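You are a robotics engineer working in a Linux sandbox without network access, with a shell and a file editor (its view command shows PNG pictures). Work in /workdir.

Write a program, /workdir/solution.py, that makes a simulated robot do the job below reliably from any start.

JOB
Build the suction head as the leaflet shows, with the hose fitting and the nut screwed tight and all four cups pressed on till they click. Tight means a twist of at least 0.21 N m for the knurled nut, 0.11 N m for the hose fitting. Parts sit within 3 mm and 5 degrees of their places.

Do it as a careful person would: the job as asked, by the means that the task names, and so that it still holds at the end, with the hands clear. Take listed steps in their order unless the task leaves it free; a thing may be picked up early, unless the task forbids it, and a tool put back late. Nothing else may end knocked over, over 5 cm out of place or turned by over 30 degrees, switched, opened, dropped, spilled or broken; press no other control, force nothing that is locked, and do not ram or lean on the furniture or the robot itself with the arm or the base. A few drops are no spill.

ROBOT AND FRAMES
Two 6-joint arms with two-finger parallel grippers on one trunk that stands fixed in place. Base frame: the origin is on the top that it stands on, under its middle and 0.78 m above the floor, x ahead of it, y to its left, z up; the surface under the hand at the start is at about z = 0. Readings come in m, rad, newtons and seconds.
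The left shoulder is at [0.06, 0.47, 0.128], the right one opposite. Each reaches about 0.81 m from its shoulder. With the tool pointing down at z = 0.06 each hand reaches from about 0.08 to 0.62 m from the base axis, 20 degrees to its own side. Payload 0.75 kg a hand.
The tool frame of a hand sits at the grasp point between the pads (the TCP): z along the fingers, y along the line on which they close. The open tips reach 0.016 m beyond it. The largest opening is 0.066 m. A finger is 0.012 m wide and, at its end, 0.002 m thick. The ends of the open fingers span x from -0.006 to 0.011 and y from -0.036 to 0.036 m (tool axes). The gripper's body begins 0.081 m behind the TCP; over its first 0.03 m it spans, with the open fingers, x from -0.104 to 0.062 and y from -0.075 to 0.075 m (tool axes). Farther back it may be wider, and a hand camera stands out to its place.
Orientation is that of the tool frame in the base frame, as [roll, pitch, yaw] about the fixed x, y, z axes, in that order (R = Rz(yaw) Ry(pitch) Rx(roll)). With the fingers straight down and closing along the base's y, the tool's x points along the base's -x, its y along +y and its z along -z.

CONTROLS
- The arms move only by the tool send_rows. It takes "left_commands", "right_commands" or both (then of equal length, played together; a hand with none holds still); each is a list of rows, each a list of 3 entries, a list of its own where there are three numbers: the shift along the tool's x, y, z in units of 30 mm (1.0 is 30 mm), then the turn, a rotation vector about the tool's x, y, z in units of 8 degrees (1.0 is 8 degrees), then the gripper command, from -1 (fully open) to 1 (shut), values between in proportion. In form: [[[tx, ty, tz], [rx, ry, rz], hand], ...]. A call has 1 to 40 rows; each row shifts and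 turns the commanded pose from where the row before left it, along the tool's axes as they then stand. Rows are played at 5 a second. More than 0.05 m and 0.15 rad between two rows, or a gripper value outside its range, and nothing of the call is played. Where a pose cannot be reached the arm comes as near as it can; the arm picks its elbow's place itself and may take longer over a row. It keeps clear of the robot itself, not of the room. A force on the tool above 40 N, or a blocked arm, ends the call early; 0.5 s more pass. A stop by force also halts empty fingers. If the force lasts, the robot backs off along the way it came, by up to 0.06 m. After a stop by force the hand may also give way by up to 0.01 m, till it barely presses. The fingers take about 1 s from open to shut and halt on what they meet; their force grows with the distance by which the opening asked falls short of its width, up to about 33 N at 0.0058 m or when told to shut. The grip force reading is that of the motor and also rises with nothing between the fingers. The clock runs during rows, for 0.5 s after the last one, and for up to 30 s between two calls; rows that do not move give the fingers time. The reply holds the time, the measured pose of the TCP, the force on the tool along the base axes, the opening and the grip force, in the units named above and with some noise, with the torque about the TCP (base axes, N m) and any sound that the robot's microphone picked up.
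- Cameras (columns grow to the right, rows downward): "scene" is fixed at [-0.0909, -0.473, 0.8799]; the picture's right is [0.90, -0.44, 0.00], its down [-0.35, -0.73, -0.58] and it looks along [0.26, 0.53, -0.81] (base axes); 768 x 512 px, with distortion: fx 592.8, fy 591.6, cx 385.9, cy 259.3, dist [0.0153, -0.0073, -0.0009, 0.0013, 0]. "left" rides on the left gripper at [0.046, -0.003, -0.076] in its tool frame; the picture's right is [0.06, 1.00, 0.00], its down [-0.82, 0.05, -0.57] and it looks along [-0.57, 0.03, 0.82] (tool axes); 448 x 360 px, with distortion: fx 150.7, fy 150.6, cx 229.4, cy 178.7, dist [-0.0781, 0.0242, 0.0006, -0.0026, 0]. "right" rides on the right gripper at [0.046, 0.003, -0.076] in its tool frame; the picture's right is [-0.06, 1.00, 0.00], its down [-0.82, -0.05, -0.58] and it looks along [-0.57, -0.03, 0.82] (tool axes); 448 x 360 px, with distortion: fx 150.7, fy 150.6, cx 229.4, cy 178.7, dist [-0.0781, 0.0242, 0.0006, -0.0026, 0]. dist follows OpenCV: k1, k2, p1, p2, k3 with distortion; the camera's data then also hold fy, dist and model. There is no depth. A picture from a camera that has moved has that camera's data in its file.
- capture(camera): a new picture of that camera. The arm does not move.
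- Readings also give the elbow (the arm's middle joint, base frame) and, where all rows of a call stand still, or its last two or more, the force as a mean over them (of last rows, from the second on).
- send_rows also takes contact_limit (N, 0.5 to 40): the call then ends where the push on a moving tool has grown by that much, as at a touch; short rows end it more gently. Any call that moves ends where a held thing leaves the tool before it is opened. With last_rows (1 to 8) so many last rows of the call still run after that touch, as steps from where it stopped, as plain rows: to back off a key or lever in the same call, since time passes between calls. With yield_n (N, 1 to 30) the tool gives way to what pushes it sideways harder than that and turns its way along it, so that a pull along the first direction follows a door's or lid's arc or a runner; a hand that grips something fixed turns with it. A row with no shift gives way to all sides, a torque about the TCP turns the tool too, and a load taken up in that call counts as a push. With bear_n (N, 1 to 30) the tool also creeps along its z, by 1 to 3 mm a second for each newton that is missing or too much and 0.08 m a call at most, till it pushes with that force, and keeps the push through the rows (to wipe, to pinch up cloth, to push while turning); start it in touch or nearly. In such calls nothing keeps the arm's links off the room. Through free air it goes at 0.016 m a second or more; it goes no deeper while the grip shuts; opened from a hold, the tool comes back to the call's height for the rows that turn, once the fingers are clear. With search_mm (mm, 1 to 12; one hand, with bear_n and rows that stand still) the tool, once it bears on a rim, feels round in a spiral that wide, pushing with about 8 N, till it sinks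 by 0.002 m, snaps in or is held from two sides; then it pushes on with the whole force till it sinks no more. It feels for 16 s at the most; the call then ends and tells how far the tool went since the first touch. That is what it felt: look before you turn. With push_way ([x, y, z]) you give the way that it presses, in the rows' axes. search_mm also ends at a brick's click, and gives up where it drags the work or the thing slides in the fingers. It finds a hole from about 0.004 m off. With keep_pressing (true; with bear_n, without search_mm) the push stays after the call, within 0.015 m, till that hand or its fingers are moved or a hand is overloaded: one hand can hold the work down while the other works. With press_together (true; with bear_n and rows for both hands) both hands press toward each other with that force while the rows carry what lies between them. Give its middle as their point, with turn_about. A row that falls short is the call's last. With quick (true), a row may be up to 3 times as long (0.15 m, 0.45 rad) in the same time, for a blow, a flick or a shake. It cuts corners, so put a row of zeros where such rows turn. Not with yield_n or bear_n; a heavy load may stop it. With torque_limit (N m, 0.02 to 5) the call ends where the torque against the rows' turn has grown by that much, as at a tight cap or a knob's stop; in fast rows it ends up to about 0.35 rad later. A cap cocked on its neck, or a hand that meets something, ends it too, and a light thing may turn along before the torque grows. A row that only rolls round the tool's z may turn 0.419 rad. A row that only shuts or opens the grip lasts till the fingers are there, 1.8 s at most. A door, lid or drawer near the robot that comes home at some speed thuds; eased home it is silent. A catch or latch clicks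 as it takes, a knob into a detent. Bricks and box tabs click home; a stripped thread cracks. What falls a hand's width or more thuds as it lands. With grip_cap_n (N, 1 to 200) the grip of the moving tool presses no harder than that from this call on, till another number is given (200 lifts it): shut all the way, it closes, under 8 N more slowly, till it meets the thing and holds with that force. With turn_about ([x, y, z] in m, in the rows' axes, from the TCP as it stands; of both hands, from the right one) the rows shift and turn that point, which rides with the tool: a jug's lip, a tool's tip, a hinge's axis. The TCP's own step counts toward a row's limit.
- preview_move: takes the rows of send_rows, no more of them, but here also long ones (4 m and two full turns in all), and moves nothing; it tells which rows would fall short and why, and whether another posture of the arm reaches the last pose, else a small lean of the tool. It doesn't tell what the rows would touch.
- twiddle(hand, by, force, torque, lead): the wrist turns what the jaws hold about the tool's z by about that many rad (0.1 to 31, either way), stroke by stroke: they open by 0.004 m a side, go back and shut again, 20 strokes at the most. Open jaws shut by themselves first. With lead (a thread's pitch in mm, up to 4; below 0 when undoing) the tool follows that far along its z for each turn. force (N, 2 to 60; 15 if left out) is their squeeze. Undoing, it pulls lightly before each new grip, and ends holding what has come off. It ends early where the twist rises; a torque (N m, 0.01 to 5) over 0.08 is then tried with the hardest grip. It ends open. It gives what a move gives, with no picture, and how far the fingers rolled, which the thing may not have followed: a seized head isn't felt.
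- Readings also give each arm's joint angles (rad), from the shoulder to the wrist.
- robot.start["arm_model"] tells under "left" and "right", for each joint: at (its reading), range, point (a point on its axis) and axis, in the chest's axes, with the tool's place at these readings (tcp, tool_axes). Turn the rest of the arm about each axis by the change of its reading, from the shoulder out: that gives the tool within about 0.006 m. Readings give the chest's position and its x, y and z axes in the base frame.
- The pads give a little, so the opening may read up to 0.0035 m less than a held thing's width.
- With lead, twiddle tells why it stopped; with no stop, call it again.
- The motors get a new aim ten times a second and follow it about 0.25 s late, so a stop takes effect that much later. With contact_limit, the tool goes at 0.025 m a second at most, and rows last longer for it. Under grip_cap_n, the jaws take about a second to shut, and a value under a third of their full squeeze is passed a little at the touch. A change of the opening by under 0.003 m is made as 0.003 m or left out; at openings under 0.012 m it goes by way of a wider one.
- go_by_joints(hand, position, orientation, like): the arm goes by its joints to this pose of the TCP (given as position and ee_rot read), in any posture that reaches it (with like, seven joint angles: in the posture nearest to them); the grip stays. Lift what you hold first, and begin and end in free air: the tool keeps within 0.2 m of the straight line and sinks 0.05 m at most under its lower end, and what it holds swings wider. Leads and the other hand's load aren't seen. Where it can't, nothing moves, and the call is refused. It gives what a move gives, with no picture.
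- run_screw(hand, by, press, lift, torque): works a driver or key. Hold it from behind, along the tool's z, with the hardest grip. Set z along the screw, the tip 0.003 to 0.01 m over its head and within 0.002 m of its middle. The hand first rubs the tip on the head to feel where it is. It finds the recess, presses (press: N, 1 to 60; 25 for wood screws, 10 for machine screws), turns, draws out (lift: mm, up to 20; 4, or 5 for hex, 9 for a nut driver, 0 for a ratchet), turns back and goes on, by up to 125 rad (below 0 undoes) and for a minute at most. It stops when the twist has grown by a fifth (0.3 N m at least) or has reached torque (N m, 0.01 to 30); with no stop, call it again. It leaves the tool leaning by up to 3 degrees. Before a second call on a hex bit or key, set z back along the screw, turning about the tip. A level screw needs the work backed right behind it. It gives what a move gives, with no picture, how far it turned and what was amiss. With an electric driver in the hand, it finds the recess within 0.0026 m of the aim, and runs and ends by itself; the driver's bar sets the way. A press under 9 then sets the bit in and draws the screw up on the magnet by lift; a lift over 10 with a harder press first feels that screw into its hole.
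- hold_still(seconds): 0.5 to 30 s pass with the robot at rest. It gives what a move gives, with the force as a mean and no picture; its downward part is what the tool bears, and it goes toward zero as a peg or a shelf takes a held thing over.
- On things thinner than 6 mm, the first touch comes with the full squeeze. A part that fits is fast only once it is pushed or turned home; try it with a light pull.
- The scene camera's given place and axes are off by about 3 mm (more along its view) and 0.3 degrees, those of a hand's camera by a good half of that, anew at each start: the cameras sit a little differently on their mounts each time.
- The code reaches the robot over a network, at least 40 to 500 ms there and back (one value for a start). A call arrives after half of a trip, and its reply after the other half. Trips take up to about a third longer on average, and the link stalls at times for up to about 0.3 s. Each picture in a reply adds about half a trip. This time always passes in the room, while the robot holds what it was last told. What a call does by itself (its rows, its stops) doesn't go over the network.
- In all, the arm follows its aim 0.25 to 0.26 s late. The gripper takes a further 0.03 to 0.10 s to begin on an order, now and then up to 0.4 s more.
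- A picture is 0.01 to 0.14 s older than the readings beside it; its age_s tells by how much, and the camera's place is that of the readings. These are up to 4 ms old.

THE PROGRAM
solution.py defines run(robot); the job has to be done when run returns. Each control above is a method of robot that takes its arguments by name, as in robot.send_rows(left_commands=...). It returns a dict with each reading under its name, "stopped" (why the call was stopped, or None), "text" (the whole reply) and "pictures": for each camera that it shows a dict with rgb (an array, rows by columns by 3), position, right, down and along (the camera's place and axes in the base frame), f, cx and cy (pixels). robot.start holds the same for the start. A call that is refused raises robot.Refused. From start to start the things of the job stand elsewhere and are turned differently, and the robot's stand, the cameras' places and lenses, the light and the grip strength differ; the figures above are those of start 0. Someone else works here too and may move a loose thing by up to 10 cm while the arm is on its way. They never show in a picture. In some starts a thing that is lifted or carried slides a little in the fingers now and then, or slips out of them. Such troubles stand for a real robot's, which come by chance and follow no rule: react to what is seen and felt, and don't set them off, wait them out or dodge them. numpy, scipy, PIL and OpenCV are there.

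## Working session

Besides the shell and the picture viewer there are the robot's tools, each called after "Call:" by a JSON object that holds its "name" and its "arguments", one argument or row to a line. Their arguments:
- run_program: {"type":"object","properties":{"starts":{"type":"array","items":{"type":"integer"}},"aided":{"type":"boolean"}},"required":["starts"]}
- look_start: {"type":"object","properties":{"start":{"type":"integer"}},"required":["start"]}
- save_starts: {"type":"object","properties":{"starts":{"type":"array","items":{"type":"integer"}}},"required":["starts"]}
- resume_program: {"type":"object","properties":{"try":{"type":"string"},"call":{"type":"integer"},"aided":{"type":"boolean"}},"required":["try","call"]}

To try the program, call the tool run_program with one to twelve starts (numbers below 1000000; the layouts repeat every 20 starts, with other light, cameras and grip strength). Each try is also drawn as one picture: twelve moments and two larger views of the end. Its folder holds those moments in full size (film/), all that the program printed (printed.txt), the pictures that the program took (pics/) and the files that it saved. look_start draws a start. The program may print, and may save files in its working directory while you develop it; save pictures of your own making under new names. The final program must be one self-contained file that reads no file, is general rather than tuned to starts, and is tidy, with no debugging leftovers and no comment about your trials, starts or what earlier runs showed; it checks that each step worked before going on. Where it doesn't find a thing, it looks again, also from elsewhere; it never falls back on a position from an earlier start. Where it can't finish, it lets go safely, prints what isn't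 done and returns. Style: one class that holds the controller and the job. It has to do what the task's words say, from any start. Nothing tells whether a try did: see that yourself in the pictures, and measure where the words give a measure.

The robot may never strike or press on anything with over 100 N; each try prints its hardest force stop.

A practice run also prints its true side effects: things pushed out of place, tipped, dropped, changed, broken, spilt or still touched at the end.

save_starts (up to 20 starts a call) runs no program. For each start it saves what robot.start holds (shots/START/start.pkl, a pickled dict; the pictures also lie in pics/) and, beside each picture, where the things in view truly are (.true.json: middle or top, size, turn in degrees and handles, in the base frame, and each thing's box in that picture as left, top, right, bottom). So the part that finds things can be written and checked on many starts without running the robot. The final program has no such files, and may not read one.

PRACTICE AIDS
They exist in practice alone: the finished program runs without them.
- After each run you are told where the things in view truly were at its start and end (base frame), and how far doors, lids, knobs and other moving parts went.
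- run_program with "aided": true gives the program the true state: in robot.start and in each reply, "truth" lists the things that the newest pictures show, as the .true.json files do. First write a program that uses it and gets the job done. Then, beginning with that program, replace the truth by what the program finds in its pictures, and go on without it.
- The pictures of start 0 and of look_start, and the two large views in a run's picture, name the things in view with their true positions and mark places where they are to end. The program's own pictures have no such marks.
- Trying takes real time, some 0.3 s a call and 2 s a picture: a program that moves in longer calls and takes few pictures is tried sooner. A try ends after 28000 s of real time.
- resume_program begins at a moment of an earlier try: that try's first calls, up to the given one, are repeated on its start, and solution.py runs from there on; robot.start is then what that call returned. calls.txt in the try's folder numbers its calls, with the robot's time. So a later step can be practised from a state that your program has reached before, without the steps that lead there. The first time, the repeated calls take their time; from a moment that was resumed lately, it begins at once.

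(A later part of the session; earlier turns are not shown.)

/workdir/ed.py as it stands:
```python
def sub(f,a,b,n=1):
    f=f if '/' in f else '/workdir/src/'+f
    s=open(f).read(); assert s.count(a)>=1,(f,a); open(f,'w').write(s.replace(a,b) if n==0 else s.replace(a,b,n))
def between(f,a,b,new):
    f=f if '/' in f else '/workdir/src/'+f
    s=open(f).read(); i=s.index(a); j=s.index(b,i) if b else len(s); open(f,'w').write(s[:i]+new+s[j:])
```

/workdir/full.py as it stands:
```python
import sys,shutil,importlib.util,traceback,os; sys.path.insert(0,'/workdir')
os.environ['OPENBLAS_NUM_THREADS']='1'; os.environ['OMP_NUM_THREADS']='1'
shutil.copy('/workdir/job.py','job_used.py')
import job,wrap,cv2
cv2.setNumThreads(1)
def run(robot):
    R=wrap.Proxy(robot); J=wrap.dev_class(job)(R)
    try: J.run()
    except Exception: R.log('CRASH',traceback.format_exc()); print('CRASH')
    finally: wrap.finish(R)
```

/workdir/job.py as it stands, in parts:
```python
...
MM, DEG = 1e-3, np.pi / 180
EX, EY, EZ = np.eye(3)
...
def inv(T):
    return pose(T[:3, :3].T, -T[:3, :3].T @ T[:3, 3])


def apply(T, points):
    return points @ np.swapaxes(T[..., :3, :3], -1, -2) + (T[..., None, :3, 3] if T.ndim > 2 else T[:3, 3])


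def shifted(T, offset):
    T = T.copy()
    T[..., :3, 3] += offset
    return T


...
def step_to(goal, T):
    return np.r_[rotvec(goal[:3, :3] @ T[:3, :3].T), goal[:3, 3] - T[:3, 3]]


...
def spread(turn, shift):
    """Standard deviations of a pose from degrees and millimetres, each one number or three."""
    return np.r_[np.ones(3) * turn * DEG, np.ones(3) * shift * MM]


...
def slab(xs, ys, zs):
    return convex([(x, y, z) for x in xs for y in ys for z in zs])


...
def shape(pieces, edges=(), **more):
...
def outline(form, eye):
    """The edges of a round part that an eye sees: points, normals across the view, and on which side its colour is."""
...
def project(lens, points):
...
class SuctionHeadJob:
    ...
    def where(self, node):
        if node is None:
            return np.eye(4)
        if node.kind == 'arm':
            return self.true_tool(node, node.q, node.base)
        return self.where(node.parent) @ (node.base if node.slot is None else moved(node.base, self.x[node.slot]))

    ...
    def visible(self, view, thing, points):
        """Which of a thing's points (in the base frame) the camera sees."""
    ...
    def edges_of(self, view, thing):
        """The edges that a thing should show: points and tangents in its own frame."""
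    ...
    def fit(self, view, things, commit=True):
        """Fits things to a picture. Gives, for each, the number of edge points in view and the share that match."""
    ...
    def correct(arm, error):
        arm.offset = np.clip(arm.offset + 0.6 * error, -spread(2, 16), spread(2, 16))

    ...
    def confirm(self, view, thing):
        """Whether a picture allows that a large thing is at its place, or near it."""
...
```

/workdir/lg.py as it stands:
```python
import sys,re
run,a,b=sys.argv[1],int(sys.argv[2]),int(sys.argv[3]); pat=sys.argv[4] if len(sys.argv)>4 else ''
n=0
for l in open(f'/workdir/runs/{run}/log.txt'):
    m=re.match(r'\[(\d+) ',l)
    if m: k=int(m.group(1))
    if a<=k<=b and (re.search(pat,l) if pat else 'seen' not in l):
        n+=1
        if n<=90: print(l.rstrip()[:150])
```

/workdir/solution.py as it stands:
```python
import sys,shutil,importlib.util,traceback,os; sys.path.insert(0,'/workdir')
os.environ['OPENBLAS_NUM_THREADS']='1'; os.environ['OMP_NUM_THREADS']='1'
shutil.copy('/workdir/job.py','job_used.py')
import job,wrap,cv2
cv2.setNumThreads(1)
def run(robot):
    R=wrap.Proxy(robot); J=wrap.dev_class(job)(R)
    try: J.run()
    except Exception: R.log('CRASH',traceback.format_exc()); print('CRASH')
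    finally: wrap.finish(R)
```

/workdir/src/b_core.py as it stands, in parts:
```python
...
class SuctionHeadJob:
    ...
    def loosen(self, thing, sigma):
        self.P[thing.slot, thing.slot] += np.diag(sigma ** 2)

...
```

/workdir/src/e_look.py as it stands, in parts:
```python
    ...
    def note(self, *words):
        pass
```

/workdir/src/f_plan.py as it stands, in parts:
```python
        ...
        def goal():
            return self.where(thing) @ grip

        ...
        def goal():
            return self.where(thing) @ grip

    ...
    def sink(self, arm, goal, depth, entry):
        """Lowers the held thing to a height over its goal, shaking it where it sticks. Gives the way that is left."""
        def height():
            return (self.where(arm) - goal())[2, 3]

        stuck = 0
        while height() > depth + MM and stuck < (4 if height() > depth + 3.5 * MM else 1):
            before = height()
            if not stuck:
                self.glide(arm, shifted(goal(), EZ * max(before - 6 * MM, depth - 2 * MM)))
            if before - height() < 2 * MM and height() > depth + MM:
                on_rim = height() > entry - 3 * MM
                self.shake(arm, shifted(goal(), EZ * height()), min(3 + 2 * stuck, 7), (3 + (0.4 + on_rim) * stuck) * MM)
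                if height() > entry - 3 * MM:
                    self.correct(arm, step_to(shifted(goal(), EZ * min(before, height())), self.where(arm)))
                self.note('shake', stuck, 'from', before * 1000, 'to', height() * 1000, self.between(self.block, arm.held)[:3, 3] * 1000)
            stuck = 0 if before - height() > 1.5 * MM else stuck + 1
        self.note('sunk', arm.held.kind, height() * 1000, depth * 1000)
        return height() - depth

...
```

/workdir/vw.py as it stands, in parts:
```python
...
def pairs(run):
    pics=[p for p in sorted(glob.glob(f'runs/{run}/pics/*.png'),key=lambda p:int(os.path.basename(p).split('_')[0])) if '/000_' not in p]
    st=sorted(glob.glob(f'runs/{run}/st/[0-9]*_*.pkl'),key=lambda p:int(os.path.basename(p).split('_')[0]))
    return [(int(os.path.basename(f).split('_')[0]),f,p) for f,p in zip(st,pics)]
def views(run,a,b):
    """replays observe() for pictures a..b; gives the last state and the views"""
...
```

```bash
cd /workdir; cat > ov.py <<'EOF'
"""ov.py RUN n1 n2 ... : pictures with the fitted model drawn on"""
import sys,vw,job,cv2,numpy as np
from job import *
run=sys.argv[1]; ims=[]
for n in map(int,sys.argv[2:]):
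    nxt=[m for m,f,p in vw.pairs(run) if m>=n][0]
    J,V=vw.views(run,nxt,nxt); v=V[0]; k=530/v.image.shape[1]*1.0
    for t in J.slabs:
        if not t.lost and t is not J.board and v.scores[t][0]>=30 and v.scores[t][1]<=.5: J.confirm(v,t)
    im=cv2.resize((v.image[...,::-1]**.8*255).astype(np.uint8),None,fx=k,fy=k,interpolation=cv2.INTER_CUBIC); C=J.where(v.camera)
    for t in J.slabs+J.parts:
        if t.lost: continue
        T=J.where(t); pts=outline(t.shape,apply(inv(T),C[:3,3]))[0][::2] if t in J.parts else J.edges_of(v,t)[:,:3]
        pts=apply(T,pts); pts=pts[J.visible(v,t,pts)] if len(pts) else pts
        for q in project(v.lens,apply(inv(C),pts)): cv2.circle(im,tuple(int(x) for x in (q+.5)*k),1,dict(block=(255,0,255),gasket=(0,255,255),plate=(255,128,0),board=(0,255,0)).get(t.kind,(255,255,0)),-1)
    cv2.putText(im,f'{nxt} '+' '.join(f'{t.kind[:3]} {c}:{s:.2f}' for t,(c,s) in v.scores.items()),(3,14),0,.45,(0,255,0),1)
    im=im[:int(os.environ.get('H',300))] if (os:=__import__('os')) else im
    ims.append(np.pad(im,((0,0),(0,530-im.shape[1]),(0,0))))
while len(ims)%3: ims.append(ims[0]*0)
cv2.imwrite('v/ov.png',np.vstack([np.hstack(ims[i:i+3]) for i in range(0,len(ims),3)]))
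EOF
python3 ov.py 033_start75 313 315 318 329 334 352; python3 lg.py 033_start75 290 362 seen | cut -c1-120
```

```text
[293 542s]    seen board 62:0.98 block 91:0.98 gasket 77:0.99 plate 26:1.00
[297 551s]    seen board 209:0.98 block 52:0.98 gasket 24:0.46 plate 52:0.81
[299 553s]    seen board 197:0.95 block 24:0.96 gasket 0:0.00 plate 99:0.61
[301 556s]    seen board 182:0.96 block 12:0.00 gasket 10:1.00 plate 161:0.81
[304 560s]    seen board 187:0.93 block 0:0.00 gasket 0:0.00 plate 155:0.84
[310 569s]    seen board 128:0.87 block 0:0.00 gasket 0:0.00 plate 144:0.82
[313 574s]    seen board 150:0.95 block 32:0.41 gasket 38:0.94 plate 144:0.78
[315 576s]    seen board 171:0.91 block 0:0.00 gasket 0:0.00 plate 144:0.80
[318 580s]    seen board 149:0.95 block 0:0.00 gasket 0:0.00 plate 144:0.81
[329 610s]    seen board 146:0.95 block 32:0.47 gasket 33:0.19 plate 144:0.72
[331 612s]    seen board 128:0.98 block 0:0.00 gasket 0:0.00 plate 144:0.79
[334 616s]    seen board 149:0.95 block 0:0.00 gasket 0:0.00 plate 144:0.80
[352 649s]    seen board 206:1.00 block 122:0.94 gasket 27:0.44 plate 139:0.91
[357 657s]    seen board 149:0.99 block 88:0.98 gasket 53:0.64 plate 93:0.97
[359 661s]    seen board 76:0.97 block 116:0.97 gasket 0:0.00 plate 147:0.90
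[361 664s]    seen board 91:0.99 block 81:0.88 gasket 0:0.00 plate 152:0.79
```

View /workdir/v/ov.png

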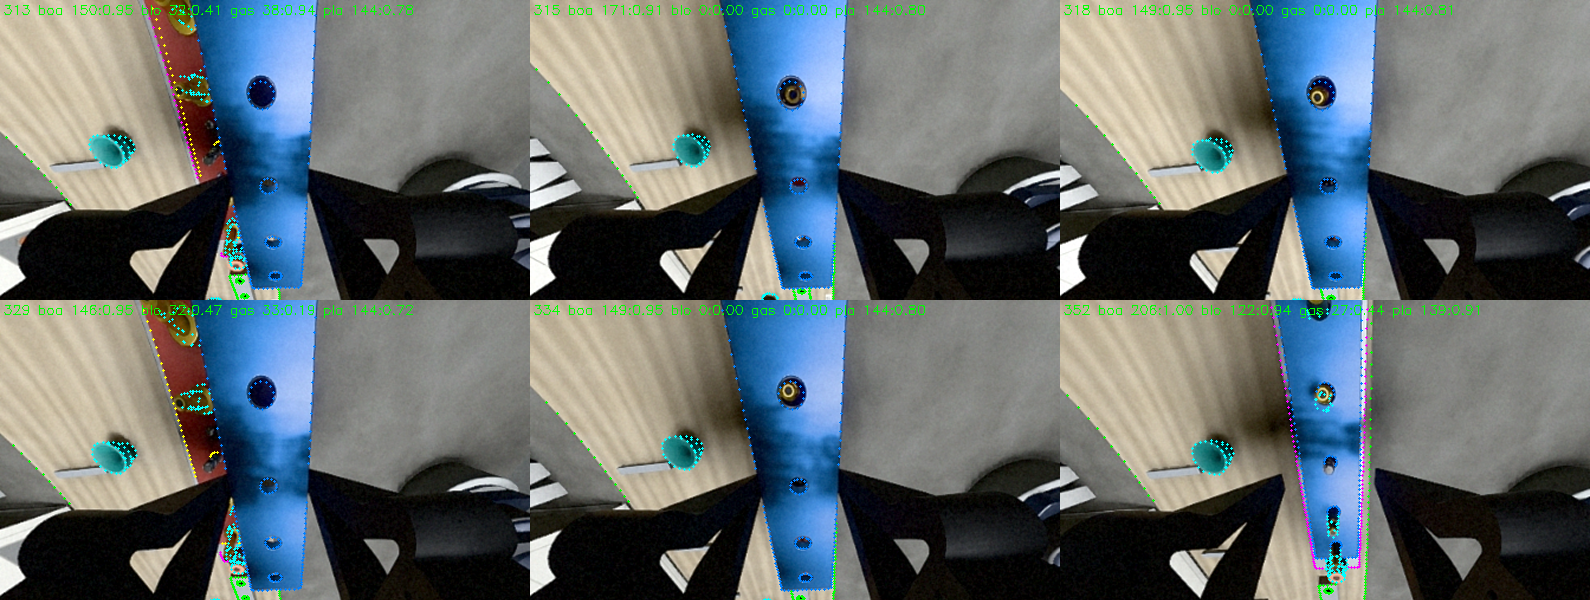

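```bash
cd /workdir; python3 - <<'EOF'
from ed import *
between('e_look.py',"    def confirm(","    def viewpoint",'''    def confirm(self, view, thing):
        """Whether a picture allows that a large thing is at its place, or near it."""
        def pooled(scores):
            counts, shares = np.transpose(scores)
            return counts.sum(), counts @ shares / max(counts.sum(), 1)

        group = [slab for slab in self.slabs if slab is thing or slab.parent is thing is self.block]
        count, share = pooled([view.scores[slab] for slab in group])
        if count < 40 or share > 0.5:
            return True
        before = self.x.copy(), self.P.copy()
        self.loosen(thing, spread(3, [6, 6, 3]) if thing.parent in self.arms else spread([0.5, 0.5, 3], [6, 6, 0.5]))
        count, share = pooled(self.fit(view, group))
        self.note('   refit', thing.kind, count, share)
        if share < 0.65:
            self.x, self.P = before
        return share >= 0.65 or thing is self.board

''')
EOF
./build.sh; grep -h "refit" runs/033_*/log.txt | cut -c1-60 | awk '{print $4,$5,$6}' | sort | tr '\n' ';'; echo; python3 lg.py 033_start62 575 612 | grep -v send_rows| cut -c1-140;python3 lg.py 033_start71 405 435 | grep -v send_rows| cut -c1-140
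```

```text
block 143 0.66;block 33 0.94;block 36 0.89;block 38 0.97;block 58 0.81;block 69 0.52;gasket 148 0.37;
[575 1001s]    shows nut 215 0.51 [ 0.9  0.5 -3.7]
[578 1007s] reach nut right error [ 1.   0.3  2.  -0.6  0.1 -1.1]
[580 1009s] take nut gap 0.0277 centred by 1.29
[581 1009s]    load nut 0.49 turn 8.4 [ 1.9 -0.   2. ]
[584 1014s]    load nut 0.38 turn 1.5 [-1.2 -0.2  4.8]
[587 1018s]    load nut 0.51 turn 7.7 [ 1.3 -0.   2.6]
[589 1022s] line up nut [0.2 0.1 0.1] [-0.3  0.1 -0.8]
[593 1032s] shake 0 from 10.41 to 12.12 [ 0.4  0.4 28.1]
[594 1037s] shake 1 from 12.12 to 15.2 [ 0.3  4.1 31.2]
[595 1042s] shake 2 from 15.2 to 15.06 [ 0.7  2.6 31.1]
[596 1046s] shake 3 from 15.06 to 14.86 [ 0.5  0.5 30.9]
[596 1046s] sunk nut 14.86 7.0
[596 1046s] RETRY nut 7.86
[599 1049s]    load nut 0.41 turn -1.7 [-2.7 -0.2  5.4]
[602 1053s]    load nut 0.44 turn -0.9 [-2.5 -0.2  5.4]
[604 1057s] line up nut [-0.2 -0.1  0.1] [0.4 0.2 2. ]
[607 1066s] shake 0 from 9.18 to 9.16 [ 0.7 -0.7 25.2]
[607 1066s] sunk nut 9.16 7.0
[612 1073s]    shows nut 183 0.6 [ 0.1 -1.1 -0.8]
[411 685s] inspect stem 352 0.52 [ 337.2 -265.2   17.9] [  0.5 -11.9   0. ] 100
[411 685s] move stem right 2.22 130.0 [ 273.8 -267.5   15.2]
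[413 690s]    shows stem 385 0.47 [ 0.2 -0.7  0.5]
[416 694s]    shows stem 494 0.35 [ 0.3 -0.   0.9]
[419 700s] reach stem right error [ 1.6  4.  -7.6 -0.3 -0.1 -2.1]
[421 702s] TROUBLE the stem is not in the fingers (0.0145)
[422 703s] STEP recover cpu 38
[427 711s] STEP put in the stems cpu 38
[431 716s] inspect stem 335 0.48 [ 337.9 -264.7   17.7] [ 0.2  0.6 -0.2] 100
[431 716s] move stem right 2.56 70.0 [ 274.3 -267.5   15.2]
[433 723s]    shows stem 414 0.55 [-0.2  0.2 -1.3]
```

```bash
cd /workdir; python3 - <<'EOF'
from ed import *
sub('f_plan.py',"""                if height() > entry - 3 * MM:
                    self.correct(arm, step_to(shifted(goal(), EZ * min(before, height())), self.where(arm)))
""","""                error = step_to(shifted(goal(), EZ * min(before, height())), self.where(arm))
                self.correct(arm, error if height() > entry - 3 * MM else error * np.r_[0, 0, 0, EZ])
""")
EOF
./build.sh; for x in "033_start73 0 600" "033_start71 0 780" "033_start61 0 500"; do python3 lg.py $x "spot cup|inspect cup"| cut -c1-120; echo; done; python3 lg.py 033_start62 0 270 "spot stem|inspect stem"| cut -c1-120;  python3 lg.py 030_start62 0 270 "spot stem|inspect stem"| cut -c1-120
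```

```text
[28 49s] spot cup [ 423.3 -177.4   22. ] 0.89 280 0.56 65
[28 49s] spot cup [ 240.7 -372.    22. ] 0.83 388 0.56 76
[28 49s] spot cup [ 349.3 -288.6   22. ] 0.77 365 0.57 0
[28 49s] spot cup [ 176.1 -375.6   12. ] 0.73 102 0.47 78
[28 49s] spot cup [508.6  92.9  12. ] 0.31 0 -0.21 96
[527 1138s] inspect cup 288 0.57 [ 416.9 -179.     5. ] [-22.4  -0.5  -9. ] 0
[558 1197s] inspect cup -75 0.06 [ 332.1 -292.8   13.2] [-10.8  -4.8   8.1] 73
[582 1239s] spot cup [ 281.8 -324.    22. ] 0.83 366 0.57 0
[582 1239s] spot cup [503.7 121.8  12. ] 0.32 0 -0.21 98
[586 1245s] inspect cup 362 0.68 [ 280.5 -321.3    5. ] [0.2 0.3 0. ] 0

[28 37s] spot cup [ 428.1 -164.1   22. ] 0.86 414 0.5 0
[28 37s] spot cup [ 305.6 -117.6   34. ] 0.83 500 0.64 0
[28 37s] spot cup [ 307.9 -193.8   22. ] 0.82 887 0.77 0
[28 37s] spot cup [ 386.8 -307.7   22. ] 0.79 216 0.66 60
[28 37s] spot cup [507.4 144.   12. ] 0.29 0 -0.21 96
[648 1163s] inspect cup 339 0.64 [ 305.9 -118.8    6. ] [-0.2 -0.1  0.2] 0
[679 1209s] inspect cup 400 0.67 [ 426.3 -163.8    0. ] [ 0.3 -0.4  0.6] 0
[712 1263s] inspect cup 375 0.71 [ 304.3 -192.     6. ] [0.9 0.3 0.3] 0
[743 1306s] inspect cup -46 0.09 [ 389.7 -308.1    9.7] [-11.8  14.3   2.4] 80
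[767 1337s] spot cup [ 417.5 -336.1   12. ] 0.8 182 0.5 76
[767 1337s] spot cup [489.7 181.4  12. ] 0.3 0 -0.21 97
[771 1343s] inspect cup 444 0.67 [ 400.8 -330.1    8.7] [ 0.3  0.1 -0.1] 73

[28 40s] spot cup [ 453.7 -313.5   22. ] 0.84 429 0.6 0
[28 40s] spot cup [ 286.7 -258.9   22. ] 0.82 702 0.75 0
[28 40s] spot cup [ 300. -326.   22.] 0.82 404 0.67 0
[28 40s] spot cup [ 227.8 -373.9   12. ] 0.81 268 0.53 76
[28 40s] spot cup [ 176.7 -551.2   50. ] 0.39 -14 0.04 69
[483 932s] inspect cup 355 0.64 [ 285.2 -256.7    7. ] [-0.  -0.2  0.4] 0

[28 40s] spot stem [332.8 303.5  22. ] 0.68 398 0.51 0
[28 40s] spot stem [173.5 237.3  22. ] 0.6 373 0.41 0
[28 40s] spot stem [ 127.1 -155.6   12. ] 0.56 363 0.36 100
[28 40s] spot stem [263.  401.2  12. ] 0.53 444 0.63 101
[28 40s] spot stem [155.7 -51.8  50. ] 0.1 -120 0.06 95
[169 323s] inspect stem 415 0.53 [ 147.6 -159.    12.1] [0.1 0.3 0.1] 99
[196 369s] inspect stem 440 0.55 [ 278.2 -257.3   17.6] [-6.  -8.4  2.5] 98
[210 396s] inspect stem 442 0.56 [ 297.5 -281.8   21.1] [ 7.3 -3.9  3.5] 110
[224 421s] inspect stem 519 0.55 [ 296.2 -283.6   21.3] [-10.2  13.9   0.1] 110
[238 445s] inspect stem -89 0.07 [ 349.5 -310.5    8.6] [ 49.5 -12.5 -12.7] 90
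[262 478s] spot stem [ 302.9 -335.4   12. ] 0.65 311 0.5 99
[262 478s] spot stem [ 271.9 -280.7   50. ] 0.15 -97 0.07 100
[266 483s] inspect stem 543 0.6 [ 280.2 -339.7   12. ] [-1.2  0.3  0.5] 99
[28 40s] spot stem [332.5 303.3  22. ] 0.69 391 0.5 0
[28 40s] spot stem [173.5 236.8  22. ] 0.57 376 0.41 0
[28 40s] spot stem [ 127.1 -155.7   12. ] 0.56 387 0.37 100
[28 40s] spot stem [262.7 401.3  12. ] 0.53 443 0.63 100
[28 40s] spot stem [155.8 -52.9  50. ] 0.1 -132 0.06 100
[168 329s] inspect stem 398 0.52 [ 147.3 -159.7   12.6] [0.4 0.  0.3] 99
[202 387s] inspect stem 337 0.45 [ 148.  -158.3   13. ] [0.4 0.1 0.7] 99
[236 446s] inspect stem 385 0.5 [ 148.9 -156.8   12.1] [-0.1 -0.  -1.1] 99
[270 505s] inspect stem 377 0.49 [ 149.6 -153.5   12.4] [-0.   2.9  0.1] 100
```

```bash
cd /workdir; time python3 dry.py 1 "range(0,6)" 2>&1 | tail -8 | cut -c1-200; time python3 dry.py 3 "range(0,4)" 2>&1 | tail -6| cut -c1-200; diff full.py solution.py && echo same
```

```text
0 ok 9s moves 5 drags 1 routes 5 slips 0  
1 ok 5s moves 4 drags 0 routes 5 slips 0  
2 ok 8s moves 9 drags 0 routes 6 slips 0  
3 ok 9s moves 6 drags 2 routes 11 slips 0  
4 ok 8s moves 6 drags 0 routes 1 slips 0  
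5 ok 8s moves 8 drags 0 routes 5 slips 0  
0 ok 16s moves 13 drags 2 routes 5 slips 9  
1 ok 16s moves 12 drags 2 routes 3 slips 10  
2 ok 12s moves 15 drags 0 routes 8 slips 6  
3 ok 13s moves 10 drags 3 routes 10 slips 5  
same
real	0m52.170s
user	0m51.401s
sys	0m0.446s

real	1m0.815s
user	0m59.751s
sys	0m0.689s
```

Call:
{"name": "run_program", "arguments": {
  "starts": [76,77,78,79,92,87,80,83,85,88,96,97]
}}

```text
start 76: the program ran to its end; ended at 1220 s after 717 calls; force stops 0; side effects: none; picture: runs/034_start76/film.png
truly, at the start (base frame, m): manifold block middle [0.282, -0.113, 0.037], turned -90.0 degrees; fibre gasket middle [0.417, 0.057, 0.016], turned -90.0 degrees; clamp plate middle [0.417, -0.193, 0.018], turned -90.0 degrees; cup stem middle [0.229, 0.203, 0.034], turned -113.0 degrees; cup stem middle [0.351, -0.094, 0.034], turned 82.0 degrees; cup stem middle [0.348, 0.082, 0.034], turned 82.0 degrees; cup stem middle [0.348, 0.247, 0.034], turned 45.0 degrees; bellows cup middle [0.485, -0.404, 0.012], turned 108.0 degrees; bellows cup middle [0.353, -0.316, 0.019], turned 174.0 degrees; bellows cup middle [0.347, -0.232, 0.019], turned 176.0 degrees; bellows cup middle [0.416, -0.351, 0.019], turned 24.0 degrees; knurled nut middle [0.28, 0.247, 0.016], turned 27.0 degrees; hose fitting middle [0.485, -0.283, 0.011], turned -31.0 degrees; suction kit board middle [0.342, -0.068, 0.012], turned -90.0 degrees; suction head leaflet middle [0.575, 0.125, 0.133], turned -90.0 degrees; letter m middle [0.561, -0.138, 0.03], turned -98.0 degrees
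truly, at the end (base frame, m): manifold block middle [0.28, -0.115, 0.037], turned -91.0 degrees; fibre gasket middle [0.281, -0.1, 0.039], turned -91.0 degrees; clamp plate middle [0.28, -0.101, 0.05], turned -91.0 degrees; cup stem middle [0.281, -0.056, 0.053], turned -127.0 degrees; cup stem middle [0.279, -0.184, 0.053], turned 83.0 degrees; cup stem middle [0.28, -0.144, 0.053], turned 93.0 degrees; cup stem middle [0.282, -0.016, 0.053], turned 8.0 degrees; bellows cup middle [0.279, -0.184, 0.084], turned -19.0 degrees; bellows cup middle [0.281, -0.056, 0.084], turned -154.0 degrees; bellows cup middle [0.282, -0.016, 0.084], turned -165.0 degrees; bellows cup middle [0.28, -0.144, 0.084], turned 64.0 degrees; knurled nut middle [0.28, -0.1, 0.064], turned -26.0 degrees; hose fitting middle [0.279, -0.222, 0.047], turned -160.0 degrees; letter a middle [0.64, -0.414, 0.072], turned -11.0 degrees; letter w middle [0.659, -0.484, 0.072], turned -101.0 degrees; letter r middle [0.641, -0.354, 0.072], turned -101.0 degrees
The suction head is built.

start 77: the program ran to its end; ended at 1282 s after 772 calls; force stops 0; side effects: none; picture: runs/034_start77/film.png
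truly, at the start (base frame, m): manifold block middle [0.232, -0.063, 0.037], turned -90.0 degrees; fibre gasket middle [0.367, 0.107, 0.016], turned -90.0 degrees; clamp plate middle [0.367, -0.143, 0.018], turned -90.0 degrees; cup stem middle [0.258, 0.093, 0.034], turned 98.0 degrees; cup stem middle [0.317, -0.049, 0.034], turned 120.0 degrees; cup stem middle [0.314, -0.149, 0.034], turned 156.0 degrees; cup stem middle [0.318, 0.031, 0.034], turned 135.0 degrees; bellows cup middle [0.269, -0.262, 0.019], turned -157.0 degrees; bellows cup middle [0.406, -0.29, 0.019], turned -151.0 degrees; bellows cup middle [0.431, -0.22, 0.013], turned 50.0 degrees; bellows cup middle [0.166, -0.162, 0.019], turned 58.0 degrees; knurled nut middle [0.315, 0.307, 0.016], turned -170.0 degrees; hose fitting middle [0.239, -0.347, 0.017], turned -127.0 degrees; suction kit board middle [0.292, -0.018, 0.012], turned -90.0 degrees; suction head leaflet middle [0.525, 0.175, 0.133], turned -90.0 degrees; letter m middle [0.511, -0.088, 0.03], turned -98.0 degrees
truly, at the end (base frame, m): manifold block middle [0.232, -0.064, 0.037], turned -90.0 degrees; fibre gasket middle [0.232, -0.05, 0.039], turned 90.0 degrees; clamp plate middle [0.232, -0.049, 0.05], turned -90.0 degrees; cup stem middle [0.232, 0.034, 0.053], turned 81.0 degrees; cup stem middle [0.231, -0.093, 0.053], turned 133.0 degrees; cup stem middle [0.231, -0.134, 0.053], turned 161.0 degrees; cup stem middle [0.232, -0.006, 0.053], turned 102.0 degrees; bellows cup middle [0.231, -0.093, 0.084], turned -129.0 degrees; bellows cup middle [0.231, -0.134, 0.084], turned -113.0 degrees; bellows cup middle [0.232, -0.005, 0.084], turned 69.0 degrees; bellows cup middle [0.232, 0.034, 0.084], turned 94.0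 degrees; knurled nut middle [0.232, -0.049, 0.064], turned 99.0 degrees; hose fitting middle [0.231, -0.171, 0.047], turned -31.0 degrees; letter a middle [0.59, -0.364, 0.072], turned -11.0 degrees; letter w middle [0.609, -0.434, 0.072], turned -101.0 degrees; letter r middle [0.591, -0.304, 0.072], turned -101.0 degrees
The suction head is built.

start 78: the program ran to its end; ended at 1309 s after 675 calls; force stops 0; side effects: none; picture: runs/034_start78/film.png
truly, at the start (base frame, m): manifold block middle [0.193, -0.082, 0.035], turned -26.0 degrees; fibre gasket middle [0.367, 0.057, 0.016], turned -90.0 degrees; clamp plate middle [0.367, -0.193, 0.018], turned -90.0 degrees; cup stem middle [0.302, 0.255, 0.034], turned 89.0 degrees; cup stem middle [0.187, 0.208, 0.034], turned 127.0 degrees; cup stem middle [0.122, 0.051, 0.008], turned 92.0 degrees; cup stem middle [0.227, -0.186, 0.034], turned 64.0 degrees; bellows cup middle [0.324, -0.354, 0.019], turned -157.0 degrees; bellows cup middle [0.19, -0.381, 0.019], turned 135.0 degrees; bellows cup middle [0.194, -0.285, 0.019], turned -78.0 degrees; bellows cup middle [0.402, -0.328, 0.019], turned 148.0 degrees; knurled nut middle [0.347, 0.253, 0.016], turned 43.0 degrees; hose fitting middle [0.292, -0.191, 0.017], turned 20.0 degrees; letter r middle [0.591, -0.354, 0.072], turned -101.0 degrees; letter a middle [0.59, -0.414, 0.072], turned -11.0 degrees; letter w middle [0.609, -0.484, 0.072], turned -101.0 degrees
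truly, at the end (base frame, m): manifold block middle [0.27, -0.017, 0.037], turned -91.0 degrees; fibre gasket middle [0.271, -0.002, 0.039], turned -91.0 degrees; clamp plate middle [0.27, -0.003, 0.05], turned -91.0 degrees; cup stem middle [0.272, 0.082, 0.053], turned 74.0 degrees; cup stem middle [0.271, 0.042, 0.053], turned 131.0 degrees; cup stem middle [0.269, -0.086, 0.053], turned 61.0 degrees; bellows cup middle [0.27, -0.046, 0.084], turned -116.0 degrees; bellows cup middle [0.269, -0.086, 0.084], turned 161.0 degrees; bellows cup middle [0.272, 0.082, 0.084], turned -49.0 degrees; bellows cup middle [0.271, 0.042, 0.084], turned -168.0 degrees; knurled nut middle [0.27, -0.002, 0.064], turned -20.0 degrees; hose fitting middle [0.268, -0.124, 0.047], turned -30.0 degrees; letter a middle [0.59, -0.414, 0.072], turned -11.0 degrees; letter w middle [0.609, -0.484, 0.072], turned -101.0 degrees; letter r middle [0.591, -0.354, 0.072], turned -101.0 degrees; letter box middle [0.616, -0.433, 0.047], turned -102.0 degrees
The suction head is built.

start 79: the program ran to its end; ended at 1514 s after 713 calls; force stops 0; side effects: none; picture: runs/034_start79/film.png
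truly, at the start (base frame, m): manifold block middle [0.209, -0.13, 0.037], turned -70.0 degrees; fibre gasket middle [0.367, 0.057, 0.016], turned -90.0 degrees; clamp plate middle [0.367, -0.193, 0.018], turned -90.0 degrees; cup stem middle [0.204, 0.036, 0.034], turned -66.0 degrees; cup stem middle [0.18, 0.184, 0.034], turned 25.0 degrees; cup stem middle [0.166, 0.304, 0.008], turned 2.0 degrees; cup stem middle [0.252, 0.302, 0.008], turned 170.0 degrees; bellows cup middle [0.31, -0.015, 0.019], turned 65.0 degrees; bellows cup middle [0.233, -0.407, 0.013], turned -50.0 degrees; bellows cup middle [0.388, -0.396, 0.019], turned -127.0 degrees; bellows cup middle [0.315, -0.422, 0.013], turned -14.0 degrees; knurled nut middle [0.343, 0.241, 0.016], turned 169.0 degrees; hose fitting middle [0.417, -0.207, 0.017], turned 179.0 degrees; suction kit board middle [0.292, -0.068, 0.012], turned -90.0 degrees; suction head leaflet middle [0.526, 0.121, 0.133], turned -90.0 degrees; letter m middle [0.511, -0.138, 0.03], turned -98.0 degrees
truly, at the end (base frame, m): manifold block middle [0.24, -0.087, 0.037], turned -100.0 degrees; fibre gasket middle [0.242, -0.072, 0.039], turned -100.0 degrees; clamp plate middle [0.243, -0.072, 0.05], turned -101.0 degrees; cup stem middle [0.228, -0.154, 0.053], turned -81.0 degrees; cup stem middle [0.258, 0.01, 0.053], turned 86.0 degrees; cup stem middle [0.251, -0.029, 0.053], turned 137.0 degrees; bellows cup middle [0.258, 0.01, 0.084], turned 26.0 degrees; bellows cup middle [0.234, -0.115, 0.084], turned -1.0 degrees; bellows cup middle [0.251, -0.029, 0.084], turned -71.0 degrees; bellows cup middle [0.228, -0.154, 0.084], turned -67.0 degrees; knurled nut middle [0.242, -0.072, 0.064], turned 89.0 degrees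; hose fitting middle [0.221, -0.192, 0.047], turned 32.0 degrees; letter a middle [0.59, -0.414, 0.072], turned -11.0 degrees; letter w middle [0.609, -0.484, 0.072], turned -101.0 degrees; letter r middle [0.591, -0.354, 0.072], turned -101.0 degrees; letter box middle [0.616, -0.433, 0.047], turned -102.0 degrees
The suction head is built.

start 92: the program ran to its end; ended at 1196 s after 705 calls; force stops 0; side effects: none; picture: runs/034_start92/film.png
truly, at the start (base frame, m): manifold block middle [0.236, -0.173, 0.035], turned -13.0 degrees; fibre gasket middle [0.417, 0.057, 0.016], turned -90.0 degrees; clamp plate middle [0.417, -0.193, 0.018], turned -90.0 degrees; cup stem middle [0.226, 0.103, 0.034], turned -30.0 degrees; cup stem middle [0.362, 0.071, 0.034], turned 30.0 degrees; cup stem middle [0.414, 0.27, 0.028], turned -152.0 degrees; cup stem middle [0.309, 0.074, 0.034], turned -132.0 degrees; bellows cup middle [0.271, -0.294, 0.019], turned -55.0 degrees; bellows cup middle [0.224, -0.363, 0.019], turned -38.0 degrees; bellows cup middle [0.344, -0.298, 0.019], turned -172.0 degrees; bellows cup middle [0.495, -0.374, 0.013], turned 91.0 degrees; knurled nut middle [0.399, 0.217, 0.016], turned -34.0 degrees; hose fitting middle [0.36, -0.394, 0.017], turned -24.0 degrees; suction kit board middle [0.342, -0.068, 0.012], turned -90.0 degrees; letter r middle [0.641, -0.354, 0.072], turned -101.0 degrees; letter a middle [0.64, -0.414, 0.072], turned -11.0 degrees
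truly, at the end (base frame, m): manifold block middle [0.246, -0.09, 0.037], turned -90.0 degrees; fibre gasket middle [0.246, -0.075, 0.039], turned 90.0 degrees; clamp plate middle [0.246, -0.074, 0.05], turned -90.0 degrees; cup stem middle [0.247, -0.031, 0.053], turned -35.0 degrees; cup stem middle [0.246, -0.159, 0.053], turned 31.0 degrees; cup stem middle [0.247, 0.009, 0.053], turned 143.0 degrees; cup stem middle [0.246, -0.119, 0.053], turned -138.0 degrees; bellows cup middle [0.247, 0.009, 0.084], turned -25.0 degrees; bellows cup middle [0.246, -0.119, 0.084], turned -11.0 degrees; bellows cup middle [0.247, -0.031, 0.084], turned -130.0 degrees; bellows cup middle [0.246, -0.159, 0.084], turned -108.0 degrees; knurled nut middle [0.246, -0.075, 0.064], turned -29.0 degrees; hose fitting middle [0.246, -0.197, 0.047], turned -30.0 degrees; letter a middle [0.64, -0.414, 0.072], turned -11.0 degrees; letter w middle [0.659, -0.484, 0.072], turned -101.0 degrees; letter r middle [0.641, -0.354, 0.072], turned -101.0 degrees
The suction head is built.

start 87: the program ran to its end; ended at 1525 s after 872 calls; force stops 0; side effects: none; picture: runs/034_start87/film.png
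truly, at the start (base frame, m): manifold block middle [0.169, 0.014, 0.035], turned 117.0 degrees; fibre gasket middle [0.367, 0.107, 0.016], turned -90.0 degrees; clamp plate middle [0.367, -0.143, 0.018], turned -90.0 degrees; cup stem middle [0.296, 0.058, 0.034], turned 176.0 degrees; cup stem middle [0.296, -0.106, 0.034], turned -39.0 degrees; cup stem middle [0.373, 0.267, 0.034], turned -41.0 degrees; cup stem middle [0.278, 0.163, 0.034], turned 143.0 degrees; bellows cup middle [0.183, -0.284, 0.019], turned -14.0 degrees; bellows cup middle [0.234, -0.22, 0.019], turned -95.0 degrees; bellows cup middle [0.294, -0.031, 0.019], turned -147.0 degrees; knurled nut middle [0.298, 0.221, 0.016], turned -84.0 degrees; hose fitting middle [0.244, -0.149, 0.017], turned -59.0 degrees; suction head leaflet middle [0.525, 0.175, 0.133], turned -90.0 degrees; suction kit board middle [0.292, -0.018, 0.012], turned -90.0 degrees; letter m middle [0.511, -0.088, 0.03], turned -98.0 degrees; letter r middle [0.591, -0.304, 0.072], turned -101.0 degrees
truly, at the end (base frame, m): manifold block middle [0.21, -0.026, 0.037], turned 90.0 degrees; fibre gasket middle [0.21, -0.041, 0.039], turned -90.0 degrees; clamp plate middle [0.21, -0.041, 0.05], turned -89.0 degrees; cup stem middle [0.211, -0.125, 0.053], turned -25.0 degrees; cup stem middle [0.209, 0.043, 0.053], turned -39.0 degrees; cup stem middle [0.21, 0.003, 0.053], turned 136.0 degrees; bellows cup middle [0.211, -0.084, 0.084], turned -54.0 degrees; bellows cup middle [0.211, -0.125, 0.084], turned 138.0 degrees; bellows cup middle [0.21, 0.003, 0.084], turned 153.0 degrees; bellows cup middle [0.209, 0.043, 0.084], turned -148.0 degrees; knurled nut middle [0.21, -0.041, 0.064], turned 178.0 degrees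; hose fitting middle [0.209, 0.081, 0.047], turned 21.0 degrees; letter a middle [0.59, -0.364, 0.072], turned -11.0 degrees; letter w middle [0.609, -0.434, 0.072], turned -101.0 degrees; suction head leaflet middle [0.525, 0.175, 0.133], turned -90.0 degrees; letter r middle [0.591, -0.304, 0.072], turned -101.0 degrees
The suction head is built.

start 80: the program ran to its end; ended at 1138 s after 649 calls; force stops 0; side effects: none; picture: runs/034_start80/film.png
truly, at the start (base frame, m): manifold block middle [0.228, -0.022, 0.037], turned -90.0 degrees; fibre gasket middle [0.363, 0.148, 0.016], turned -90.0 degrees; clamp plate middle [0.364, -0.102, 0.018], turned -90.0 degrees; cup stem middle [0.155, 0.266, 0.012], turned -152.0 degrees; cup stem middle [0.29, 0.349, 0.034], turned -143.0 degrees; cup stem middle [0.164, -0.005, 0.034], turned -14.0 degrees; cup stem middle [0.294, -0.024, 0.034], turned -139.0 degrees; bellows cup middle [0.307, 0.083, 0.019], turned 64.0 degrees; bellows cup middle [0.171, -0.293, 0.019], turned 78.0 degrees; bellows cup middle [0.305, -0.191, 0.019], turned -17.0 degrees; bellows cup middle [0.207, -0.175, 0.019], turned 96.0 degrees; knurled nut middle [0.276, 0.286, 0.016], turned -76.0 degrees; hose fitting middle [0.297, -0.293, 0.017], turned -164.0 degrees; suction kit board middle [0.288, 0.023, 0.012], turned -90.0 degrees; letter m middle [0.511, -0.038, 0.03], turned -98.0 degrees; suction head leaflet middle [0.525, 0.225, 0.133], turned -90.0 degrees
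truly, at the end (base frame, m): manifold block middle [0.226, -0.026, 0.037], turned -90.0 degrees; fibre gasket middle [0.226, -0.011, 0.039], turned -91.0 degrees; clamp plate middle [0.226, -0.01, 0.05], turned -90.0 degrees; cup stem middle [0.227, 0.033, 0.053], turned 146.0 degrees; cup stem middle [0.227, 0.073, 0.053], turned 170.0 degrees; cup stem middle [0.226, -0.055, 0.053], turned -15.0 degrees; cup stem middle [0.226, -0.095, 0.053], turned -130.0 degrees; bellows cup middle [0.227, 0.073, 0.084], turned 51.0 degrees; bellows cup middle [0.226, -0.095, 0.084], turned 93.0 degrees; bellows cup middle [0.226, -0.055, 0.084], turned 4.0 degrees; bellows cup middle [0.227, 0.033, 0.084], turned 94.0 degrees; knurled nut middle [0.226, -0.011, 0.064], turned -166.0 degrees; hose fitting middle [0.225, -0.133, 0.047], turned 31.0 degrees; suction head leaflet middle [0.525, 0.225, 0.133], turned -90.0 degrees; letter w middle [0.609, -0.384, 0.072], turned -101.0 degrees; letter a middle [0.59, -0.314, 0.072], turned -11.0 degrees
The suction head is built.

start 83: the program ran to its end; ended at 1155 s after 603 calls; force stops 0; side effects: none; picture: runs/034_start83/film.png
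truly, at the start (base frame, m): manifold block middle [0.232, -0.013, 0.037], turned -90.0 degrees; fibre gasket middle [0.367, 0.157, 0.016], turned -90.0 degrees; clamp plate middle [0.367, -0.093, 0.018], turned -90.0 degrees; cup stem middle [0.305, 0.164, 0.034], turned -84.0 degrees; cup stem middle [0.153, 0.15, 0.028], turned 13.0 degrees; cup stem middle [0.299, 0.354, 0.034], turned 119.0 degrees; cup stem middle [0.249, 0.349, 0.034], turned -97.0 degrees; bellows cup middle [0.185, -0.294, 0.019], turned 39.0 degrees; bellows cup middle [0.383, -0.295, 0.019], turned 39.0 degrees; bellows cup middle [0.286, -0.181, 0.019], turned -112.0 degrees; bellows cup middle [0.3, -0.105, 0.019], turned -33.0 degrees; knurled nut middle [0.169, 0.096, 0.016], turned 79.0 degrees; hose fitting middle [0.358, -0.227, 0.017], turned 145.0 degrees; suction kit board middle [0.292, 0.032, 0.012], turned -90.0 degrees; suction head leaflet middle [0.525, 0.225, 0.133], turned -90.0 degrees; letter m middle [0.511, -0.038, 0.03], turned -98.0 degrees
truly, at the end (base frame, m): manifold block middle [0.231, -0.014, 0.037], turned -90.0 degrees; fibre gasket middle [0.232, 0.001, 0.039], turned -90.0 degrees; clamp plate middle [0.232, 0.002, 0.05], turned -91.0 degrees; cup stem middle [0.231, -0.042, 0.053], turned -106.0 degrees; cup stem middle [0.231, -0.082, 0.053], turned 16.0 degrees; cup stem middle [0.233, 0.085, 0.053], turned 79.0 degrees; cup stem middle [0.232, 0.046, 0.053], turned -131.0 degrees; bellows cup middle [0.231, -0.042, 0.084], turned 56.0 degrees; bellows cup middle [0.231, -0.082, 0.084], turned 81.0 degrees; bellows cup middle [0.232, 0.046, 0.084], turned -95.0 degrees; bellows cup middle [0.233, 0.085, 0.084], turned 15.0 degrees; knurled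 nut middle [0.231, 0.001, 0.064], turned 2.0 degrees; hose fitting middle [0.23, -0.121, 0.047], turned -31.0 degrees; suction head leaflet middle [0.525, 0.225, 0.133], turned -90.0 degrees; letter w middle [0.609, -0.384, 0.072], turned -101.0 degrees; letter a middle [0.59, -0.314, 0.072], turned -11.0 degrees
The suction head is built.

start 85: the program ran to its end; ended at 1665 s after 781 calls; force stops 2, the hardest at 40 N; side effects: none; picture: runs/034_start85/film.png
truly, at the start (base frame, m): manifold block middle [0.217, -0.044, 0.035], turned 19.0 degrees; fibre gasket middle [0.41, 0.044, 0.016], turned -90.0 degrees; clamp plate middle [0.411, -0.206, 0.018], turned -90.0 degrees; cup stem middle [0.224, 0.159, 0.034], turned 96.0 degrees; cup stem middle [0.222, 0.059, 0.034], turned -114.0 degrees; cup stem middle [0.431, 0.18, 0.034], turned -67.0 degrees; cup stem middle [0.357, 0.207, 0.034], turned 146.0 degrees; bellows cup middle [0.354, -0.293, 0.019], turned 135.0 degrees; bellows cup middle [0.3, -0.223, 0.019], turned 150.0 degrees; bellows cup middle [0.399, -0.367, 0.019], turned 12.0 degrees; bellows cup middle [0.233, -0.228, 0.019], turned 10.0 degrees; knurled nut middle [0.324, 0.125, 0.016], turned 33.0 degrees; hose fitting middle [0.447, -0.395, 0.017], turned -86.0 degrees; suction kit board middle [0.335, -0.082, 0.012], turned -90.0 degrees; suction head leaflet middle [0.575, 0.125, 0.133], turned -90.0 degrees; letter m middle [0.561, -0.138, 0.03], turned -98.0 degrees
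truly, at the end (base frame, m): manifold block middle [0.316, -0.029, 0.037], turned -89.0 degrees; fibre gasket middle [0.316, -0.013, 0.039], turned 91.0 degrees; clamp plate middle [0.316, -0.013, 0.05], turned -90.0 degrees; cup stem middle [0.316, -0.057, 0.053], turned 102.0 degrees; cup stem middle [0.316, -0.097, 0.053], turned -139.0 degrees; cup stem middle [0.315, 0.031, 0.053], turned -12.0 degrees; cup stem middle [0.315, 0.071, 0.053], turned 162.0 degrees; bellows cup middle [0.316, -0.057, 0.084], turned 163.0 degrees; bellows cup middle [0.315, 0.071, 0.084], turned -167.0 degrees; bellows cup middle [0.316, -0.097, 0.084], turned 59.0 degrees; bellows cup middle [0.315, 0.03, 0.084], turned 14.0 degrees; knurled nut middle [0.316, -0.014, 0.064], turned -6.0 degrees; hose fitting middle [0.317, -0.136, 0.047], turned 84.0 degrees; letter a middle [0.64, -0.414, 0.072], turned -11.0 degrees; letter w middle [0.659, -0.484, 0.072], turned -101.0 degrees; letter r middle [0.641, -0.354, 0.072], turned -101.0 degrees
The suction head is built.

start 88: the program ran to its end; ended at 1115 s after 626 calls; force stops 0; side effects: none; picture: runs/034_start88/film.png
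truly, at the start (base frame, m): manifold block middle [0.158, -0.194, 0.035], turned -87.0 degrees; fibre gasket middle [0.367, 0.057, 0.016], turned -90.0 degrees; clamp plate middle [0.367, -0.193, 0.018], turned -90.0 degrees; cup stem middle [0.374, 0.302, 0.008], turned -44.0 degrees; cup stem middle [0.312, -0.091, 0.034], turned -10.0 degrees; cup stem middle [0.384, 0.195, 0.034], turned -9.0 degrees; cup stem middle [0.246, 0.239, 0.034], turned -66.0 degrees; bellows cup middle [0.393, -0.358, 0.019], turned 117.0 degrees; bellows cup middle [0.322, -0.324, 0.019], turned -7.0 degrees; bellows cup middle [0.192, -0.002, 0.019], turned 45.0 degrees; bellows cup middle [0.315, -0.386, 0.019], turned 51.0 degrees; knurled nut middle [0.31, 0.147, 0.016], turned 113.0 degrees; hose fitting middle [0.217, -0.41, 0.011], turned -113.0 degrees; suction head leaflet middle [0.525, 0.125, 0.133], turned -90.0 degrees; suction kit board middle [0.292, -0.068, 0.012], turned -90.0 degrees; letter m middle [0.511, -0.138, 0.03], turned -98.0 degrees
truly, at the end (base frame, m): manifold block middle [0.271, -0.008, 0.037], turned -100.0 degrees; fibre gasket middle [0.273, 0.007, 0.039], turned -100.0 degrees; clamp plate middle [0.273, 0.007, 0.05], turned -100.0 degrees; cup stem middle [0.289, 0.089, 0.053], turned -143.0 degrees; cup stem middle [0.259, -0.076, 0.053], turned -6.0 degrees; cup stem middle [0.282, 0.05, 0.053], turned -76.0 degrees; bellows cup middle [0.266, -0.036, 0.084], turned 158.0 degrees; bellows cup middle [0.282, 0.05, 0.084], turned 33.0 degrees; bellows cup middle [0.289, 0.089, 0.084], turned 66.0 degrees; bellows cup middle [0.259, -0.076, 0.084], turned 91.0 degrees; knurled nut middle [0.273, 0.007, 0.064], turned 57.0 degrees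; hose fitting middle [0.252, -0.113, 0.047], turned -150.0 degrees; letter a middle [0.59, -0.414, 0.072], turned -11.0 degrees; letter w middle [0.609, -0.484, 0.072], turned -101.0 degrees; letter r middle [0.591, -0.354, 0.072], turned -101.0 degrees; letter box middle [0.616, -0.433, 0.047], turned -102.0 degrees
The suction head is built.

start 96: the program ran to its end; ended at 1615 s after 885 calls; force stops 0; side effects: none; picture: runs/034_start96/film.png
truly, at the start (base frame, m): manifold block middle [0.282, -0.113, 0.037], turned -90.0 degrees; fibre gasket middle [0.417, 0.057, 0.016], turned -90.0 degrees; clamp plate middle [0.417, -0.193, 0.018], turned -90.0 degrees; cup stem middle [0.229, 0.203, 0.034], turned -113.0 degrees; cup stem middle [0.351, -0.094, 0.034], turned 82.0 degrees; cup stem middle [0.348, 0.082, 0.034], turned 82.0 degrees; cup stem middle [0.348, 0.247, 0.034], turned 45.0 degrees; bellows cup middle [0.485, -0.404, 0.012], turned 108.0 degrees; bellows cup middle [0.353, -0.316, 0.019], turned 174.0 degrees; bellows cup middle [0.347, -0.232, 0.019], turned 176.0 degrees; bellows cup middle [0.416, -0.351, 0.019], turned 24.0 degrees; knurled nut middle [0.28, 0.247, 0.016], turned 27.0 degrees; hose fitting middle [0.485, -0.283, 0.011], turned -31.0 degrees; suction kit board middle [0.342, -0.068, 0.012], turned -90.0 degrees; suction head leaflet middle [0.575, 0.125, 0.133], turned -90.0 degrees; letter m middle [0.561, -0.138, 0.03], turned -98.0 degrees
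truly, at the end (base frame, m): manifold block middle [0.281, -0.115, 0.037], turned -91.0 degrees; fibre gasket middle [0.281, -0.1, 0.039], turned -91.0 degrees; clamp plate middle [0.28, -0.101, 0.05], turned -91.0 degrees; cup stem middle [0.281, -0.056, 0.053], turned -127.0 degrees; cup stem middle [0.28, -0.184, 0.053], turned 82.0 degrees; cup stem middle [0.281, -0.144, 0.053], turned 100.0 degrees; cup stem middle [0.282, -0.016, 0.053], turned 11.0 degrees; bellows cup middle [0.28, -0.184, 0.084], turned 60.0 degrees; bellows cup middle [0.282, -0.056, 0.084], turned -154.0 degrees; bellows cup middle [0.282, -0.016, 0.084], turned -162.0 degrees; bellows cup middle [0.281, -0.144, 0.084], turned 72.0 degrees; knurled nut middle [0.281, -0.1, 0.064], turned 23.0 degrees; hose fitting middle [0.28, -0.222, 0.047], turned -142.0 degrees; letter a middle [0.64, -0.414, 0.072], turned -11.0 degrees; letter w middle [0.659, -0.484, 0.072], turned -101.0 degrees; letter r middle [0.641, -0.354, 0.072], turned -101.0 degrees
The suction head is built.

start 97: the program ran to its end; ended at 1154 s after 607 calls; force stops 0; side effects: none; picture: runs/034_start97/film.png
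truly, at the start (base frame, m): manifold block middle [0.232, -0.063, 0.037], turned -90.0 degrees; fibre gasket middle [0.367, 0.107, 0.016], turned -90.0 degrees; clamp plate middle [0.367, -0.143, 0.018], turned -90.0 degrees; cup stem middle [0.258, 0.093, 0.034], turned 98.0 degrees; cup stem middle [0.317, -0.049, 0.034], turned 120.0 degrees; cup stem middle [0.314, -0.149, 0.034], turned 156.0 degrees; cup stem middle [0.318, 0.031, 0.034], turned 135.0 degrees; bellows cup middle [0.269, -0.262, 0.019], turned -157.0 degrees; bellows cup middle [0.406, -0.29, 0.019], turned -151.0 degrees; bellows cup middle [0.431, -0.22, 0.013], turned 50.0 degrees; bellows cup middle [0.166, -0.162, 0.019], turned 58.0 degrees; knurled nut middle [0.315, 0.307, 0.016], turned -170.0 degrees; hose fitting middle [0.239, -0.347, 0.017], turned -127.0 degrees; suction kit board middle [0.292, -0.018, 0.012], turned -90.0 degrees; suction head leaflet middle [0.525, 0.175, 0.133], turned -90.0 degrees; letter m middle [0.511, -0.088, 0.03], turned -98.0 degrees
truly, at the end (base frame, m): manifold block middle [0.231, -0.065, 0.037], turned -90.0 degrees; fibre gasket middle [0.232, -0.05, 0.039], turned -90.0 degrees; clamp plate middle [0.232, -0.049, 0.05], turned -90.0 degrees; cup stem middle [0.232, 0.034, 0.053], turned 89.0 degrees; cup stem middle [0.232, -0.094, 0.053], turned 129.0 degrees; cup stem middle [0.232, -0.134, 0.053], turned 162.0 degrees; cup stem middle [0.232, -0.006, 0.053], turned 123.0 degrees; bellows cup middle [0.232, -0.094, 0.084], turned -128.0 degrees; bellows cup middle [0.232, -0.134, 0.084], turned -105.0 degrees; bellows cup middle [0.232, -0.006, 0.084], turned 62.0 degrees; bellows cup middle [0.232, 0.034, 0.084], turned 96.0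 degrees; knurled nut middle [0.232, -0.05, 0.064], turned 102.0 degrees; hose fitting middle [0.231, -0.172, 0.047], turned -90.0 degrees; letter a middle [0.59, -0.364, 0.072], turned -11.0 degrees; letter w middle [0.609, -0.434, 0.072], turned -101.0 degrees; letter r middle [0.591, -0.304, 0.072], turned -101.0 degrees
The suction head is built.
```

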